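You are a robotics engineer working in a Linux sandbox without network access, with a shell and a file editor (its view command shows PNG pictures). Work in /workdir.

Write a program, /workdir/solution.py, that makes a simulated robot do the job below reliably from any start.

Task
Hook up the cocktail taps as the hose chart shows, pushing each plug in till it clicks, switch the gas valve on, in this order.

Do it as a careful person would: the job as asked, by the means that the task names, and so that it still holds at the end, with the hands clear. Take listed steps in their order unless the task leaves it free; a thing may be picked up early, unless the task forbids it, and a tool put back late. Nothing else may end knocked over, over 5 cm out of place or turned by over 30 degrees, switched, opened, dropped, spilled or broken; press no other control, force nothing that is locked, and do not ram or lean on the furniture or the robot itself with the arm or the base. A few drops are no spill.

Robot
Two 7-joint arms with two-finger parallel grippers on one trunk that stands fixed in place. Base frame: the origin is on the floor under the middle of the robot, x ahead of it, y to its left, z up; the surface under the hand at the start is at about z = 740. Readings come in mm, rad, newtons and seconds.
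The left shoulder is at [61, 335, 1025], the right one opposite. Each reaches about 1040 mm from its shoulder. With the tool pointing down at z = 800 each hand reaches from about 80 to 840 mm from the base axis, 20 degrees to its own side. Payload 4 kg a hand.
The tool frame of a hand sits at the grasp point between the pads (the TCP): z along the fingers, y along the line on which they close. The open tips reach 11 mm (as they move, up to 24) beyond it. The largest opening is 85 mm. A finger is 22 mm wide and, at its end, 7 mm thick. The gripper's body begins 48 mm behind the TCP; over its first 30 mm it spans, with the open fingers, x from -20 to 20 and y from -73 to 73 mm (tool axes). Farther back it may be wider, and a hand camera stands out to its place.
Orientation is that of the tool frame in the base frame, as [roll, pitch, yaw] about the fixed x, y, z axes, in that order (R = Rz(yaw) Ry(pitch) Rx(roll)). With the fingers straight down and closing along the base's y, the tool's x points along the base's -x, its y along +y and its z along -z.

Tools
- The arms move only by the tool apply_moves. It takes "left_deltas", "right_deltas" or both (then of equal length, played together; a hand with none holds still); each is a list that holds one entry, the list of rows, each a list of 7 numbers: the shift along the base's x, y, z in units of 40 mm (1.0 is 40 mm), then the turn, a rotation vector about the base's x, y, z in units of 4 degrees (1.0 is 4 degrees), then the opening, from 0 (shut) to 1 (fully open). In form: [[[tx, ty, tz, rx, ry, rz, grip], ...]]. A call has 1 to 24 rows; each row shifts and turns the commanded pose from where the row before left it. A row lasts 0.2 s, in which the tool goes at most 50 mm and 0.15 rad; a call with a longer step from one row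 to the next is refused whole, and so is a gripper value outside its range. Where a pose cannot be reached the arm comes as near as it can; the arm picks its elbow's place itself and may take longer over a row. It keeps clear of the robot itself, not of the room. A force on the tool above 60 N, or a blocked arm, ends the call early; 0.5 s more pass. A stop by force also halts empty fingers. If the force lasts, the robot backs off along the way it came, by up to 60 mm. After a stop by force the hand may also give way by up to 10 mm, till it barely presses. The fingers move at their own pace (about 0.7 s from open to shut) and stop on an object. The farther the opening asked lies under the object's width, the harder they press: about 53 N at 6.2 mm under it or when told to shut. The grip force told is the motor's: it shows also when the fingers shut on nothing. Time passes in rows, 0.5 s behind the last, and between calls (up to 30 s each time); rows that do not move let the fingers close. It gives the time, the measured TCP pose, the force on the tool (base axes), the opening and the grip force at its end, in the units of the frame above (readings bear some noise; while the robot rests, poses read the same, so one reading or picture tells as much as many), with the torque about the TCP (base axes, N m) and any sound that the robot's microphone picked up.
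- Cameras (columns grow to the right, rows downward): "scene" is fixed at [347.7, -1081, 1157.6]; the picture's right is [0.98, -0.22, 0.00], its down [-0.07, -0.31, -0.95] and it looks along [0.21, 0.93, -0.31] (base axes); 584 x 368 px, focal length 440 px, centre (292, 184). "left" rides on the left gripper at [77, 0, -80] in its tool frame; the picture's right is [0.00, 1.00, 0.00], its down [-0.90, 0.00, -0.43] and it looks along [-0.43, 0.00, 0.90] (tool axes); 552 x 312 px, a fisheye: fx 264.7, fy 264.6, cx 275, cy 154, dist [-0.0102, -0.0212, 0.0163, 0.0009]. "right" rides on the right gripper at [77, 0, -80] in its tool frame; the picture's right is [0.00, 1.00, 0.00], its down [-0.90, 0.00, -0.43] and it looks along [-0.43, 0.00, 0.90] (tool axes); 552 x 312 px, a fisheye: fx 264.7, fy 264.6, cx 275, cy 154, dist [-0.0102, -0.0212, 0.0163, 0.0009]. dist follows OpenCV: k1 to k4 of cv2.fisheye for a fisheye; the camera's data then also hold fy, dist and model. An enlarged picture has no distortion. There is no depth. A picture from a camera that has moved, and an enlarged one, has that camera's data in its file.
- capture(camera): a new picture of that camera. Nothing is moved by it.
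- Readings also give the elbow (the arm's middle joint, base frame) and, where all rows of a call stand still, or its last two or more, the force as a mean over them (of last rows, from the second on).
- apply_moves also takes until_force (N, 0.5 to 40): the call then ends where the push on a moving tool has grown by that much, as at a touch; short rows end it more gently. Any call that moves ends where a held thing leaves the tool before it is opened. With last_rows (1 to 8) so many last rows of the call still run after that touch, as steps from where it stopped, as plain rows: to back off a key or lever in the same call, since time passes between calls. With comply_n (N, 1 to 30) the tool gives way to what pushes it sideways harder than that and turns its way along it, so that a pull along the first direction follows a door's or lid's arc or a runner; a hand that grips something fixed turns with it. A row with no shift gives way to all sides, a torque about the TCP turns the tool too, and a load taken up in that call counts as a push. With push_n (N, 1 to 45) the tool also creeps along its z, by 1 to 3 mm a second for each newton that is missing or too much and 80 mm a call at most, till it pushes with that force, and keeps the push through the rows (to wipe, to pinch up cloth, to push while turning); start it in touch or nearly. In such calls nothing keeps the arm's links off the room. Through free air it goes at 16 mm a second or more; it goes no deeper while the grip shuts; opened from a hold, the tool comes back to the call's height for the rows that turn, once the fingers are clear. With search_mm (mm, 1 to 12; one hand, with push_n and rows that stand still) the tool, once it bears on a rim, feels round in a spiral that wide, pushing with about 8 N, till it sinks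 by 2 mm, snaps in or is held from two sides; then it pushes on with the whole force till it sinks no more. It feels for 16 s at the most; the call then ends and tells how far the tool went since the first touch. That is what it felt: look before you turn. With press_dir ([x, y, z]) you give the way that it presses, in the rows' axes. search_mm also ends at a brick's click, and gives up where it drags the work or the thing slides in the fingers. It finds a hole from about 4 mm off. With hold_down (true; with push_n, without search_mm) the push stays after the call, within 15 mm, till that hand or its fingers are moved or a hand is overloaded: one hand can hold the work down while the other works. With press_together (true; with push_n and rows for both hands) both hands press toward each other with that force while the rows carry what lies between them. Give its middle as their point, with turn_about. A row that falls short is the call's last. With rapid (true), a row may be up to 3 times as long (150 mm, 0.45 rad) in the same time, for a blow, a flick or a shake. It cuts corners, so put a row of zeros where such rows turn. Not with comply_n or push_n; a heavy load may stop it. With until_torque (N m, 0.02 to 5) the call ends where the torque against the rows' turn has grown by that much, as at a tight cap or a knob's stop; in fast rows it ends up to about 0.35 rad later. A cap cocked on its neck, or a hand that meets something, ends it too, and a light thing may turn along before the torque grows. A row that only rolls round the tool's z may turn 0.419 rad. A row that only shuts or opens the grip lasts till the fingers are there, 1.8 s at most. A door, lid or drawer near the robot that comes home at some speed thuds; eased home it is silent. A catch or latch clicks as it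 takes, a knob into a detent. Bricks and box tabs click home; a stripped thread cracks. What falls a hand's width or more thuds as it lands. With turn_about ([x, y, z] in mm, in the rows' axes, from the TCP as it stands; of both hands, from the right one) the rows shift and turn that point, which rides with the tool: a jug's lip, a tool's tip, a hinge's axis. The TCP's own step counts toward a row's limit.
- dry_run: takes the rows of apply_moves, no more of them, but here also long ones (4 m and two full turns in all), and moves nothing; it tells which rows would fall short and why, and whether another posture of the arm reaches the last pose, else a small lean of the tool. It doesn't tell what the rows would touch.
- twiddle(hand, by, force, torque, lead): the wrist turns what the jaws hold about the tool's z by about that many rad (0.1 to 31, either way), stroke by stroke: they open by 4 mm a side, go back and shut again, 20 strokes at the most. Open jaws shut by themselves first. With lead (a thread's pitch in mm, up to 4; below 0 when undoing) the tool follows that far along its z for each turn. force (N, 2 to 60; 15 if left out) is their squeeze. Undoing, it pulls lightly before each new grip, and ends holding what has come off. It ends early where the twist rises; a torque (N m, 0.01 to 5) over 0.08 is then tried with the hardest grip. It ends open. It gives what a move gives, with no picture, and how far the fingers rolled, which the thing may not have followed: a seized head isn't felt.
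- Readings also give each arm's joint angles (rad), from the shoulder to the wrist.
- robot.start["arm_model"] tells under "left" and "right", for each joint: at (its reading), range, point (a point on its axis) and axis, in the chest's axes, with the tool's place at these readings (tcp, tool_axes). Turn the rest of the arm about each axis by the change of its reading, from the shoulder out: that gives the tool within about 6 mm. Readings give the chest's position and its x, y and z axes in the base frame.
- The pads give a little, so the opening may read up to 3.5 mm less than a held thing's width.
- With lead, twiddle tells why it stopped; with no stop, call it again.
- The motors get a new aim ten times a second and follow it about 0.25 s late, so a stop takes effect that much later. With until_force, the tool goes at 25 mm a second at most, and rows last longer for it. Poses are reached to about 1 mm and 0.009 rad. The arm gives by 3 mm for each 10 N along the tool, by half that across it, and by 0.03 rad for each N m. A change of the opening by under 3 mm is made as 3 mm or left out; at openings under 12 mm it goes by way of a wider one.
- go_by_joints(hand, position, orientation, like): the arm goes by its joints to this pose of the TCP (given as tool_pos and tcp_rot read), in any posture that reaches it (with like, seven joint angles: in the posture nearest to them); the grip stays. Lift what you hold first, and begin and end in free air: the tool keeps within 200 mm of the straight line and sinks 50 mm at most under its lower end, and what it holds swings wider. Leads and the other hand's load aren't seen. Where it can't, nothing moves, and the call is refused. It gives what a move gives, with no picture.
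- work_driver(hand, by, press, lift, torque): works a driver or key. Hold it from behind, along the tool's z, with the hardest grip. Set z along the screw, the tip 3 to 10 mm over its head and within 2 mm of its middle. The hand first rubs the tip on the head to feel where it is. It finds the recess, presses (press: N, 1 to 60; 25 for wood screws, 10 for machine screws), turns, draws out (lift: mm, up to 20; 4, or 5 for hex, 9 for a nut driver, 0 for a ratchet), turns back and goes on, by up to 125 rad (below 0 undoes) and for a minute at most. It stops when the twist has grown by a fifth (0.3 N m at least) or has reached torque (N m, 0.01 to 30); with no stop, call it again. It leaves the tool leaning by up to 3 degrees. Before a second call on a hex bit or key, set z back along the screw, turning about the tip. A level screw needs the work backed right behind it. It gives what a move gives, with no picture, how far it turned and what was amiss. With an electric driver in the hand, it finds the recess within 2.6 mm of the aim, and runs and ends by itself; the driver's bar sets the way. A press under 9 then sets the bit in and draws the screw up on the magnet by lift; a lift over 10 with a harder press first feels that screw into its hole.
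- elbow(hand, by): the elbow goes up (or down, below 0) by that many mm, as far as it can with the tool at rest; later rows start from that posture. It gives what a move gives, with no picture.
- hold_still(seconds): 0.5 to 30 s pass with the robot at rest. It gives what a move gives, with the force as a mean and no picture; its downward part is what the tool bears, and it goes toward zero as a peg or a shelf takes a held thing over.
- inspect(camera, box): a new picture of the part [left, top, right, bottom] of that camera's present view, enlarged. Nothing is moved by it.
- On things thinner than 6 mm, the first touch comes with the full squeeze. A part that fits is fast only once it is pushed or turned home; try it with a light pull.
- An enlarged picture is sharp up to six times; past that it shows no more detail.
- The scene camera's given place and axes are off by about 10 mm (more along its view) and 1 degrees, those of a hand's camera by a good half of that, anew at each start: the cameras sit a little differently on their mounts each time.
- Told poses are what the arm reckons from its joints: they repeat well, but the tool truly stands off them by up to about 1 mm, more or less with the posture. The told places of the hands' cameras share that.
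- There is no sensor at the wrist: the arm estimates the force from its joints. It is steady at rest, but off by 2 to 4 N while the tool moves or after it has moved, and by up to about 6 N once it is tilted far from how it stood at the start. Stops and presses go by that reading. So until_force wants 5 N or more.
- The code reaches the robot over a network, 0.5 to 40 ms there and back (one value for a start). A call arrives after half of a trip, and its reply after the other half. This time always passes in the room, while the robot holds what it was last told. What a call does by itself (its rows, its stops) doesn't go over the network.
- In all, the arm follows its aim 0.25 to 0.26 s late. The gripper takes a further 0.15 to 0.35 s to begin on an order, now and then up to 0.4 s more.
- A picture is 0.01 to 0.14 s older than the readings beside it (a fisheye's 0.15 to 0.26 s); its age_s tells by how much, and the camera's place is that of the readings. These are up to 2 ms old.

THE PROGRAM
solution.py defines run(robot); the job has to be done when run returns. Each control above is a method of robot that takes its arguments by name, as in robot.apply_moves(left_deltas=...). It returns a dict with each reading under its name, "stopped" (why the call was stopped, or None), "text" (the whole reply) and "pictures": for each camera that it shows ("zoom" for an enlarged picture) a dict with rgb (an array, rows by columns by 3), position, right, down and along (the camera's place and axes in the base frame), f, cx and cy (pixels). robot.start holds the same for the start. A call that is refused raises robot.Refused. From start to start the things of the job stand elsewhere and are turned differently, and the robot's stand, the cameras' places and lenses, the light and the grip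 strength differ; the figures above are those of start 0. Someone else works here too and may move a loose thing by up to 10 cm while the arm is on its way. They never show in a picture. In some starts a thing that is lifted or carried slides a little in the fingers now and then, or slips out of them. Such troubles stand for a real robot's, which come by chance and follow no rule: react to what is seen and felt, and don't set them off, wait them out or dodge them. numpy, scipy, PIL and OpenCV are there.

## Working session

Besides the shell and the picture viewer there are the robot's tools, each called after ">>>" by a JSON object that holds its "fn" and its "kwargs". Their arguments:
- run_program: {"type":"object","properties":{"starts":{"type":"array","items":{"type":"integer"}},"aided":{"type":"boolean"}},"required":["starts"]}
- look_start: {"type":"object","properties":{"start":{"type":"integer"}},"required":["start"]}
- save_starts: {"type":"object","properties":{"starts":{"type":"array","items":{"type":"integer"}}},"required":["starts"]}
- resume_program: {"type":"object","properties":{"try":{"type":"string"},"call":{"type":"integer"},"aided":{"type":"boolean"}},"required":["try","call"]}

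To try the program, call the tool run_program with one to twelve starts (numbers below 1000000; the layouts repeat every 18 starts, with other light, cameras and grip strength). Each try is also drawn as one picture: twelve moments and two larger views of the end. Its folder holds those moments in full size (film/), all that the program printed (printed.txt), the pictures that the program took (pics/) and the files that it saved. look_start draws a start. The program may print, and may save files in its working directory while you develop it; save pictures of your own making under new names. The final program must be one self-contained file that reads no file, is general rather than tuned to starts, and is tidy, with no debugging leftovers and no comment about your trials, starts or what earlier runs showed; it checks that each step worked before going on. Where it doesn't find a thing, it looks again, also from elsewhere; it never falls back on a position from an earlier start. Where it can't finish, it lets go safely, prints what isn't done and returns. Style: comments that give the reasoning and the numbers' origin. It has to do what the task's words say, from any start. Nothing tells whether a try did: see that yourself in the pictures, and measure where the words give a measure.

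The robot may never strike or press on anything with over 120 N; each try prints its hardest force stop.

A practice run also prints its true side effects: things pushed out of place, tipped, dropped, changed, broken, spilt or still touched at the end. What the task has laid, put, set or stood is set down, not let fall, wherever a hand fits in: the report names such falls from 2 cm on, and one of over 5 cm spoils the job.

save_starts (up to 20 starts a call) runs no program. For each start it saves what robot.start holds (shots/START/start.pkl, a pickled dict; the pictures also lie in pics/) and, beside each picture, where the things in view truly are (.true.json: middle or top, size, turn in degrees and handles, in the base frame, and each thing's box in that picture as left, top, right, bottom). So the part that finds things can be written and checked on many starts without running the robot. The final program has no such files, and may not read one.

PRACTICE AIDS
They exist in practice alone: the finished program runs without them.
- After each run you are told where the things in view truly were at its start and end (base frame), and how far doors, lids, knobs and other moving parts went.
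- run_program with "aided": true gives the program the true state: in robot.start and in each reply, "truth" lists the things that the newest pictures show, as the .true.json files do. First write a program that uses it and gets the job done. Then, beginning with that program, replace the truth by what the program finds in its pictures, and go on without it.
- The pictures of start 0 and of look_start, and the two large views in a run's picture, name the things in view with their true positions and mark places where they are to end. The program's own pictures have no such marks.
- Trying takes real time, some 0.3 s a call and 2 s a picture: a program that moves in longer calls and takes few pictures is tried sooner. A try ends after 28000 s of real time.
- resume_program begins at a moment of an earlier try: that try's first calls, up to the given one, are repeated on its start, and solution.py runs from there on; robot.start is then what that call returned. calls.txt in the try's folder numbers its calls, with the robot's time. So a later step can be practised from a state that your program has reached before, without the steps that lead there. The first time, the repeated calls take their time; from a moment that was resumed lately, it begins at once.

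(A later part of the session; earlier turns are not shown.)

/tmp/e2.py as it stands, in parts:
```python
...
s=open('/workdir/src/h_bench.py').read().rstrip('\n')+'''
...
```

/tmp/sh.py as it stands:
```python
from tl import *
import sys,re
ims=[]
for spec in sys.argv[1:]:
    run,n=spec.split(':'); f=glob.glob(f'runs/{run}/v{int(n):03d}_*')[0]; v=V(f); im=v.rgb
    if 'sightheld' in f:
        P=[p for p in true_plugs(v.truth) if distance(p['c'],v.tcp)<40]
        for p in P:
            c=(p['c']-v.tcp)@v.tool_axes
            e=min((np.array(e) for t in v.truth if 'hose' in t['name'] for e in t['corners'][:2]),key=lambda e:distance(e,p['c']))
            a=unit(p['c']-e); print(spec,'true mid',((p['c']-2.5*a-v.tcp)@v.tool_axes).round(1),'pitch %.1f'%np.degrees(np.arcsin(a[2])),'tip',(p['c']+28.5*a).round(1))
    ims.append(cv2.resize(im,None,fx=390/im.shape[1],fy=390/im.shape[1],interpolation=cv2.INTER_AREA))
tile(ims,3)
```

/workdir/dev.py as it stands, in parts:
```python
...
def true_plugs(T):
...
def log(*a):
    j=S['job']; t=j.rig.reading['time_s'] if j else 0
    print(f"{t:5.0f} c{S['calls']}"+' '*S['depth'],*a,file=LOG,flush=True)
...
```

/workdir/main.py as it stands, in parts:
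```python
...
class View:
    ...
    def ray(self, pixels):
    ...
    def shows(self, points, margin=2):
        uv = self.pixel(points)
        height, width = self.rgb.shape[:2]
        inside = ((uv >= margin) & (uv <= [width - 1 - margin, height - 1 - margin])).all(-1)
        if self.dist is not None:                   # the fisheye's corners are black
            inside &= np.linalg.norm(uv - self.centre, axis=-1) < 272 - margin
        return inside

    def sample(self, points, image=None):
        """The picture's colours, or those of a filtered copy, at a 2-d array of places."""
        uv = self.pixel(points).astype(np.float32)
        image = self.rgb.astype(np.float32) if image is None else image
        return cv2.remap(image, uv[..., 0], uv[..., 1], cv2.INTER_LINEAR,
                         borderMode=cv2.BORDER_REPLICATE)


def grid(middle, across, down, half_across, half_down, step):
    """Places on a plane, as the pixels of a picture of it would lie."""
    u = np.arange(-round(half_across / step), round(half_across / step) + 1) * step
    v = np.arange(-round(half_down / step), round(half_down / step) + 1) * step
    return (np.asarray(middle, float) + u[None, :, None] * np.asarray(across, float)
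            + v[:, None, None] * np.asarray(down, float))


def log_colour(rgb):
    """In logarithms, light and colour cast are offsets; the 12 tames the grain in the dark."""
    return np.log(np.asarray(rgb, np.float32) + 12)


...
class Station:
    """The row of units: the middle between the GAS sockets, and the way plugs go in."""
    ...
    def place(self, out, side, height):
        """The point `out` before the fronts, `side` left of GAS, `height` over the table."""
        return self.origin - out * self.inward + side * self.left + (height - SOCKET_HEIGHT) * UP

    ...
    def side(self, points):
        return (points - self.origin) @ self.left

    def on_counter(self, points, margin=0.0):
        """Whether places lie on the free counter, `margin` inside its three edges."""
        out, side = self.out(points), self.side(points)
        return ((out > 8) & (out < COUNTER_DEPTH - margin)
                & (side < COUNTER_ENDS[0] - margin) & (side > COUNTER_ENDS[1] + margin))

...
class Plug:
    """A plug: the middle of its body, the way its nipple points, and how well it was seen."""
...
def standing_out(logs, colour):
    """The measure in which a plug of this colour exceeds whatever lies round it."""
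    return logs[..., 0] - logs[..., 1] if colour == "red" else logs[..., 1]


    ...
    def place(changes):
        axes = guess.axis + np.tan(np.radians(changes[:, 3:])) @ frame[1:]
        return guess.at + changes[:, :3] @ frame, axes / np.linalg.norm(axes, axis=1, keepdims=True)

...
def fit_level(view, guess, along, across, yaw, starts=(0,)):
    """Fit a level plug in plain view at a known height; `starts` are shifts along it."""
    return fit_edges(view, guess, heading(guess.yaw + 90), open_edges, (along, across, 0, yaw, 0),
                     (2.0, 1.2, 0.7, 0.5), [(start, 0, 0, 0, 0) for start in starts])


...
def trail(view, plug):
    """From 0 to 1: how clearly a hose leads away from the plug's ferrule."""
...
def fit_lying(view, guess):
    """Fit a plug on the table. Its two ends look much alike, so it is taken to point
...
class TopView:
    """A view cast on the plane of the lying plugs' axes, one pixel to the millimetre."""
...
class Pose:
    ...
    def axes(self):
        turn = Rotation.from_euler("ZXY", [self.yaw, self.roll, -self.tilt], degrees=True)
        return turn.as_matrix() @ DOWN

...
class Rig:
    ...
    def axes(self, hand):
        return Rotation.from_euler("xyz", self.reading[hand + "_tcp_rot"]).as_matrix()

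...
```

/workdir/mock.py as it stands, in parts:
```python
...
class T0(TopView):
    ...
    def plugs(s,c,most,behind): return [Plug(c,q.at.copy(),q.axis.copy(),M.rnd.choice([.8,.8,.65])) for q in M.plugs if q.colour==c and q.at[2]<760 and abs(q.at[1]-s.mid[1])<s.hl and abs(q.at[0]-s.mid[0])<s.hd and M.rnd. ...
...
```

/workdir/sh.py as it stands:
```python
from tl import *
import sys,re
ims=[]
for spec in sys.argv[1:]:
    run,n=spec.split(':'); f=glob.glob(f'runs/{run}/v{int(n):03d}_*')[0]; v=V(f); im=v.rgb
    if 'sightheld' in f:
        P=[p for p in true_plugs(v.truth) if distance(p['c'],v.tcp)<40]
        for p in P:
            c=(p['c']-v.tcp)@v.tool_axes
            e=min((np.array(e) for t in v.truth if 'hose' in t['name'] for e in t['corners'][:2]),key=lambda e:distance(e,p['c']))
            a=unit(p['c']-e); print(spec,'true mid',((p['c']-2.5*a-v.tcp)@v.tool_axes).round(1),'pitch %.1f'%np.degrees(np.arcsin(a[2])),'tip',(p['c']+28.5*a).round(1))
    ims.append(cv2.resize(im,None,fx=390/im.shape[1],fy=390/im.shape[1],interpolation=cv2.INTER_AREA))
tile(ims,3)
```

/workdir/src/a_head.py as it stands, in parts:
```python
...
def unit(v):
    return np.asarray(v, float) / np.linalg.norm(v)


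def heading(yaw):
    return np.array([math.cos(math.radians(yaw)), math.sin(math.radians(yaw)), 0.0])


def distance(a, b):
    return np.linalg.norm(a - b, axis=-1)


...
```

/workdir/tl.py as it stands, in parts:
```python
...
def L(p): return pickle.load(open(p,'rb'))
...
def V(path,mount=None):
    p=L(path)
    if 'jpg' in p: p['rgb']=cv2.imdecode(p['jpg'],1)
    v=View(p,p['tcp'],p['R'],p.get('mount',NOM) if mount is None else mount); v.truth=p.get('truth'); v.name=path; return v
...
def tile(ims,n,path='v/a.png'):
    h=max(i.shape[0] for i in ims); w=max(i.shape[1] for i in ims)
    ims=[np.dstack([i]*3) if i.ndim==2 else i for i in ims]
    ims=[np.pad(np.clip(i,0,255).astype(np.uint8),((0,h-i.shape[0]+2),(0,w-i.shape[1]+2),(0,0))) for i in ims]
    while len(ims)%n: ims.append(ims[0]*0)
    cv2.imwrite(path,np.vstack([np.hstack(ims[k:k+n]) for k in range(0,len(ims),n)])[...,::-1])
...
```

```bash
cd /workdir; cmp main031.py solution.py && echo "solution = main031"; cat x27.py; ./py x27.py 033_start635750 85 86 89 91 98 100 102 2>&1 | cut -c1-330; awk '$1>=596 && $1<=795' runs/033_start635750/log.txt | cut -c1-190; ./py sh.py 033_start635750:85 033_start635750:86 033_start635750:88 033_start635750:91 033_start635750:100 033_start635750:102
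```

```text
solution = main031
from tl import *
import sys
for n in sys.argv[2:]:
    v=V(glob.glob(f'runs/{sys.argv[1]}/v{int(n):03d}_*')[0]); st=Station(*v.picture['station'])
    print(n,round(v.picture['time']),[(t['name'][0],round(st.out(np.array(t['centre']))),round(st.side(np.array(t['centre']))),round(t['centre'][2]-740)) for t in v.truth if 'plug' in t['name'] and st.out(np.array(t['centre']))>14])
85 671 [('r', 141, 230, 101), ('r', 140, 293, 585)]
86 690 [('r', 351, 122, -226), ('r', 198, 289, 100)]
89 734 [('r', 195, -106, 9), ('r', 152, 381, 100)]
91 777 [('r', 352, 166, -223), ('r', 199, 337, 101)]
98 868 [('r', 339, 36, -211), ('r', 198, 242, 102)]
100 913 [('r', 340, 178, -210), ('r', 198, 385, 101)]
102 961 [('r', 241, -209, 8), ('r', 168, 237, 101)]
  596 c316  survey -> v83 <r 75,-450 y-75 s0.80>
  596 c316  choose -> <r 75,-450 y-75 s0.80>
  596 c316  clear_way -> False
  604 c319  look_closely -> v84 top <r 75,-451 y-75 s0.78>
  610 c322  descend -> 1.1 (75.1,-446.8,25.3)
  611 c323  close_on -> [left a-2.0 o28.0 firm r0 c2] True gap 16.0
  666 c328  hang -> True (139.6,289.9,585.1) g16.0 [-1.3,0.4,-1.1,0.7,-2.8,-1.7,-1.2]
  678 c333  swing_aloft -> (208.2,-223.3,600.7) y60 r-27 [-0.4,0.2,-1.4,1.0,-2.6,-1.7,-1.9]
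  687 c335  lay_down -> v85 (255.0,-244.0,7.9) (197.9,286.7,100.1) [-1.2,0.8,-1.0,1.8,-2.2,-1.0,-1.6]
  690 c337  watch_tail -> v86 None
  712 c341  hang -> True (197.2,290.4,585.8) g16.0 [-1.6,0.4,-1.4,0.8,-2.7,-1.7,-1.2]
  723 c346  swing_aloft -> (159.8,-125.1,600.7) y90 r-27 [-0.2,0.2,-1.2,0.9,-2.4,-1.9,-2.2]
  731 c348  lay_down -> v87 (151.0,-156.0,7.9) (151.1,377.9,100.4) [-1.1,0.8,-0.7,1.5,-2.4,-1.0,-1.4]
  734 c351  watch_tail -> v89 None
  757 c355  hang -> True (152.1,290.5,585.4) g15.7 [-1.4,0.3,-1.1,0.8,-2.9,-1.7,-1.2]
  766 c360  swing_aloft -> (208.6,-175.3,601.0) y60 r-27 [-1.0,0.1,-1.8,1.0,-2.7,-1.7,-1.7]
  774 c362  lay_down -> v90 (255.0,-196.0,7.9) (198.4,334.3,100.3) [-1.3,0.9,-1.1,1.7,-2.1,-1.1,-1.6]
  777 c364  watch_tail -> v91 None
  791 c368  put_down -> <r 171,195 y84 s0.78>
  791 c369  ! heard: thud left F[-1.2, 2.3, 0.0] g27.5 right F[0.9, 2.4, -0.7] g28.1
  795 c373  survey -> v95 <r 232,17 y-60 s0.81>
  795 c373  choose -> <r 232,17 y-60 s0.81>
  795 c373  clear_way -> False
```

View /workdir/v/a.png

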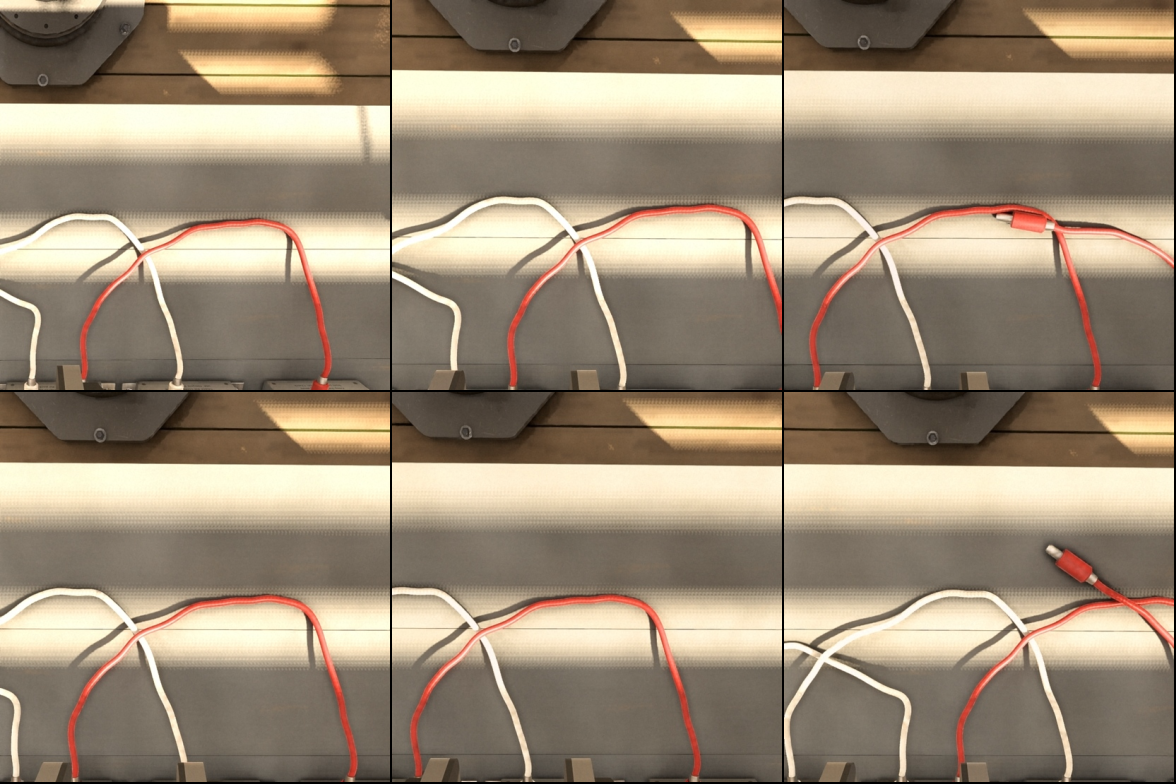

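```bash
cd /workdir && ./py x27.py 033_start635750 79 83 2>&1 | cut -c1-200; ls runs/033_start635750 | grep -E "v07[7-9]|v08[0-3]" | tr '\n' ' '; cat > x31.py <<'EOF'
from tl import *
import re,os
out=[]
for lf in sorted(glob.glob('runs/0[23][0-9]_*/log.txt')):
    run=os.path.dirname(lf)
    if run<'runs/025': continue
    spot=None
    for l in open(lf):
        m=re.search(r'lay_down -> v\d+ \((\S+?),(\S+?),\S+\) \((\S+?),(\S+?),',l)
        if m: spot=np.array(m.groups(),float)
        m=re.search(r'^ *(\d+).*watch_tail -> v(\d+) (.*)',l)
        if m and spot is not None:
            f=glob.glob(f'{run}/v{int(m[2]):03d}_*')[0]; p=L(f); st=Station(*p['station'])
            P=[np.array([st.out(np.array(t['centre'])),st.side(np.array(t['centre'])),t['centre'][2]-740]) for t in p['truth'] or [] if 'plug' in t['name']]
            mm=re.match(r'<\w (-?\d+),(-?\d+)',m[3])
            at=np.array(mm.groups(),float) if mm else min(P,key=lambda q:distance(q[:2],spot[:2])+1000*(q[0]<20))[:2]
            out.append((run[5:],m[1],spot[:2],at-spot[:2],bool(mm),distance(at,spot[2:])-555)); spot=None
S=np.array([o[3] for o in out if '635750' not in o[0]]); print(len(S),'out',np.percentile(S[:,0],[0,5,25,50,75,95,100]).round(),'side',np.percentile(S[:,1],[0,5,25,50,75,95,100]).round())
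print('span',np.percentile([o[5] for o in out if '635750' not in o[0]],[0,5,50,95,100]).round())
for o in out:
    if (np.abs(o[3]).max()>28 or not o[4]) and '635750' not in o[0]: print(o[0],o[1],o[2].round(),o[3].round(),o[4])
EOF
./py x31.py; ./py sh.py 033_start635750:79 033_start635750:80 033_start635750:83
```

```text
79 586 [('r', 42, -29, 55), ('r', 151, 96, 8), ('r', 74, -453, 8)]
83 596 [('r', 151, 96, 8), ('r', 74, -453, 8)]
v077_lookclosely_right.pkl v078_sightheld_right.pkl v079_sightheld_left.pkl v080_survey_left.pkl v081_survey_left.pkl v082_survey_right.pkl v083_survey_right.pkl 127 out [-39. -23. -16.  -7.   5.  23.  46.] side [-8. -5. -3. -1.  0.  2. 35.]
span [-56. -23. -21. -16. -15.]
025_start20 650 [207. -94.] [-31.   3.] True
026_start1800 115 [ 95. -46.] [-39.   1.] True
026_start369 564 [ 194. -252.] [-7. 35.] True
026_start37 779 [ 151. -144.] [41. -1.] False
026_start540015 127 [  97. -179.] [44.  1.] True
026_start58 432 [  95. -129.] [-32.   1.] True
030_start1800 115 [ 95. -46.] [-39.  -0.] True
030_start540015 255 [  97. -179.] [43. -0.] True
033_start114633 704 [ 146. -148.] [46. -2.] False
033_start771472 119 [159. -94.] [30. -2.] True
033_start635750:79 true mid [-3.6  2.2 19.2] pitch 17.8 tip [597.8 292.5 803.7]
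```

View /workdir/v/a.png

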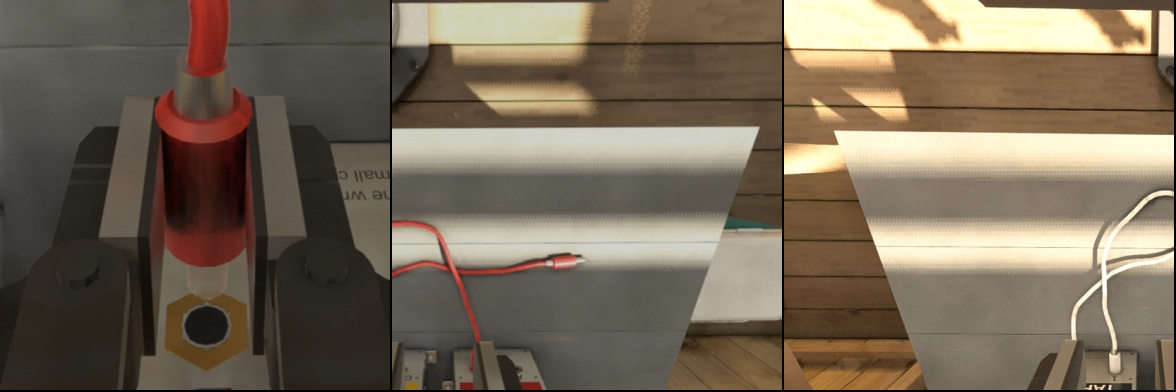

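```bash
cd /workdir && cat > x32.py <<'EOF'
from tl import *
import sys
v=V(glob.glob('runs/033_start635750/v080_*')[0]); st=Station(*v.picture['station'])
top=TopView(v,st.place(180,80,0),190,180,st)
print([(round(st.out(p.at)),round(st.side(p.at)),round(p.yaw),round(p.score,2)) for p in top.plugs('red',10,st.place(180,-340,0))])
g=Plug('red',st.place(151,93,8),heading(95)); f=fit_level(v,g,4,3,8); print(st.out(f.at),st.side(f.at),f.yaw,f.score, fit_lying(v,g).score)
side=unit(np.cross(f.axis,f.at-v.position))
body=log_colour(v.sample(grid(f.at,f.axis,side,10,5,2.5))); around=log_colour(v.sample(grid(f.at,f.axis,side,40,24,4.0)))
b,a=standing_out(body,'red'),standing_out(around,'red'); print(b.round(2),np.median(b),np.percentile(a,90))
im=v.sample(grid(f.at,f.axis,side,60,35,.25)); tile([im],1)
EOF
./py x32.py; ls -t x*.py t*.py | head -40 | tr '\n' ' '; grep -l "fit_lying" x*.py t*.py
```

```text
[(138, -64, 55, np.float64(0.43)), (145, 51, 100, np.float64(0.43)), (37, -28, 13, np.float64(0.39)), (94, -47, 20, np.float64(0.3)), (136, -15, 89, np.float64(0.28)), (149, 92, 95, np.float32(-0.05))]
148.9889099513209 91.81960939652757 95.0 0.6710414112642689 -0.050820854
[[0.45 0.44 0.4  0.42 0.41 0.42 0.4  0.38 0.38]
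 [0.21 0.17 0.17 0.17 0.16 0.16 0.15 0.14 0.13]
 [0.29 0.25 0.25 0.22 0.23 0.24 0.22 0.21 0.2 ]
 [0.57 0.54 0.54 0.51 0.52 0.51 0.5  0.48 0.46]
 [0.78 0.75 0.77 0.78 0.76 0.75 0.73 0.73 0.72]] 0.40512466 0.3985665
x32.py x31.py t9.py x30.py x29.py x28.py x27.py x26.py x25.py x24.py x23.py x22.py x20.py x21.py x19.py x18.py x17.py x16.py x15.py x14.py x13.py x12.py x11.py x10.py x9.py x8.py x7.py x6.py x5.py x4.py x3.py x2.py theld.py tl.py t5.py x1.py t8.py t7.py t6.py t4.py x32.py
```

View /workdir/v/a.png

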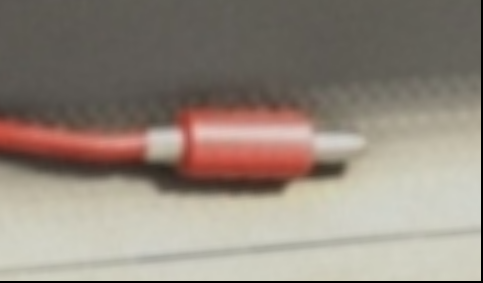

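```bash
cd /workdir && cat > x33.py <<'EOF'
from tl import *
import os
from multiprocessing import Pool
def one(f):
    v=V(f); out=[]
    if not v.truth: return out
    st=Station(*v.picture['station'])
    for q in true_plugs(v.truth):
        if q['yaw'] is None or q['c'][2]>752 or not v.shows(q['c'],25) or not st.on_counter(q['c']): continue
        a=heading(q['yaw']); g=Plug(q['colour'],np.array([*(q['c']-2.5*a)[:2],748.]),a); p=fit_level(v,g,4,3,8)
        if p.score<.55 or distance(p.at,g.at)>8: continue
        side=unit(np.cross(p.axis,p.at-v.position))
        b=standing_out(log_colour(v.sample(grid(p.at,p.axis,side,10,5,2.5))),'red'); s=np.sort(np.median(b,1))
        out.append((f,q['colour'],p.score,fit_lying(v,g).score,np.median(b),np.percentile(b,80),s[-2],s[-1],p.at,p.axis))
    return out
if __name__=='__main__':
    F=[f for r in('025','026','030','033') for k in('survey','watchtail','lookclosely','seek') for f in glob.glob(f'runs/{r}_*/v*_{k}_*')]
    with Pool(os.cpu_count()) as P: R=sum(P.map(one,F,8),[])
    pickle.dump(R,open('/tmp/col.pkl','wb'))
    for c in('red','white'):
        X=np.array([r[2:8] for r in R if r[1]==c],float); print(c,len(X))
        for k,n in enumerate(('fit','lying','median','p80','strip2','strip1')): print(' ',n,np.percentile(X[:,k],[0,.3,1,5,50,95,99,99.7,100]).round(2))
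EOF
nproc; time OMP_NUM_THREADS=1 ./py x33.py
```

```text
2
red 1341
  fit [0.55 0.56 0.57 0.63 0.79 0.83 0.84 0.84 0.85]
  lying [-0.16 -0.12 -0.06  0.61  0.79  0.83  0.84  0.84  0.85]
  median [0.14 0.3  0.4  0.74 0.89 0.99 1.06 1.1  1.14]
  p80 [0.48 0.68 0.76 0.85 0.95 1.07 1.12 1.16 1.2 ]
  strip2 [0.36 0.49 0.64 0.82 0.93 1.05 1.11 1.15 1.19]
  strip1 [0.49 0.69 0.74 0.85 0.97 1.1  1.15 1.18 1.22]
white 861
  fit [0.56 0.57 0.62 0.69 0.8  0.85 0.86 0.86 0.87]
  lying [0.55 0.57 0.61 0.69 0.8  0.85 0.86 0.86 0.87]
  median [-0.05 -0.05 -0.04 -0.02  0.02  0.08  0.1   0.1   0.11]
  p80 [-0.05 -0.04 -0.03 -0.01  0.04  0.1   0.11  0.12  0.12]
  strip2 [-0.05 -0.04 -0.04 -0.01  0.03  0.09  0.1   0.11  0.11]
  strip1 [-0.05 -0.03 -0.03 -0.01  0.04  0.11  0.13  0.14  0.14]
real	1m22.966s
user	2m25.990s
sys	0m16.813s
```

```bash
cd /workdir && cat > x34.py <<'EOF'
from tl import *
import main,os
from multiprocessing import Pool
def fl(view,guess):
    fits=[fit_level(view,Plug(guess.colour,guess.at,way*guess.axis),4,3,8) for way in(1,-1)]
    forward,backward=(fit.score+0.3*trail(view,fit) for fit in fits)
    plug=fits[1] if backward>forward+0.14 else fits[0]; plug.score=max(f.score for f in fits)
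    side=unit(np.cross(plug.axis,plug.at-view.position))
    body=log_colour(view.sample(grid(plug.at,plug.axis,side,10,5,2.5))); around=log_colour(view.sample(grid(plug.at,plug.axis,side,40,24,4.0)))
    r=standing_out(body,'red'); plug.med,plug.p80,plug.raw=np.median(r),np.percentile(r,80),plug.score
    body,around=standing_out(body,plug.colour),standing_out(around,plug.colour)
    patchy=np.median(np.ptp(body,axis=0))-0.25; dull=np.percentile(around,90)-np.median(body)
    plug.score-=0.15*max(patchy,0)+0.3*max(dull,0); return plug
main.fit_lying=fl
def one(f):
    v=V(f); out=[]
    if not v.truth: return out
    st=Station(*v.picture['station']); ray=v.axes[:,2]; mid=v.position+ray*(748-v.position[2])/ray[2]
    top=TopView(v,st.place(180,st.side(mid),0),190,180,st); T=true_plugs(v.truth)
    for c in('red','white'):
        for p in top.plugs(c,10,st.place(180,-340,0)):
            d=min([distance(q['c'],p.at) for q in T if q['colour']==c]+[999])
            if p.score>.45 or d<10: out.append((f,c,d,p.score,p.raw,p.med,p.p80))
    return out
if __name__=='__main__':
    F=[f for r in('026','030','033') for k in('survey','watchtail') for f in glob.glob(f'runs/{r}_*/v*_{k}_*')]
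    print(len(F),flush=True)
    with Pool(2) as P: R=sum(P.map(one,F,8),[])
    pickle.dump(R,open('/tmp/col2.pkl','wb'))
    for c in('red','white'):
        for name,ok in(('old',lambda r:(r[5]>.45)==(c=='red')),('new',lambda r:(r[6]>.35)==(c=='red'))):
            X=[r for r in R if r[1]==c and ok(r)]
            print(c,name,'true',[sum(r[2]<10 and r[3]>t for r in X) for t in(.45,.55,.7)],'false',[sum(r[2]>=25 and r[3]>t for r in X) for t in(.45,.55,.7)])
    print([(round(r[3],2),round(r[4],2)) for r in R if r[1]=='red' and r[2]<10 and r[5]<=.45])
EOF
time OMP_NUM_THREADS=1 timeout 570 ./py x34.py | sed 's/np.float[0-9]*//g; s/np.int64//g'
```

```text
810
red old true [(818), (798), (682)] false [(43), (19), (0)]
red new true [(833), (813), (682)] false [(43), (19), (0)]
white old true [(590), (584), (541)] false [(176), (12), (0)]
white new true [(590), (584), (541)] false [(173), (12), (0)]
[((0.08), (0.28)), ((0.12), (0.31)), ((0.16), (0.34)), ((0.62), (0.67)), ((0.61), (0.68)), ((0.59), (0.67)), ((0.57), (0.63)), ((0.56), (0.63)), ((0.6), (0.68)), ((0.59), (0.64)), ((0.62), (0.67)), ((0.62), (0.65)), ((0.57), (0.64)), ((0.6), (0.66)), ((0.57), (0.59)), ((0.63), (0.66)), ((0.56), (0.6)), ((0.56), (0.59))]
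real	7m46.423s
user	12m53.228s
sys	2m8.332s
```

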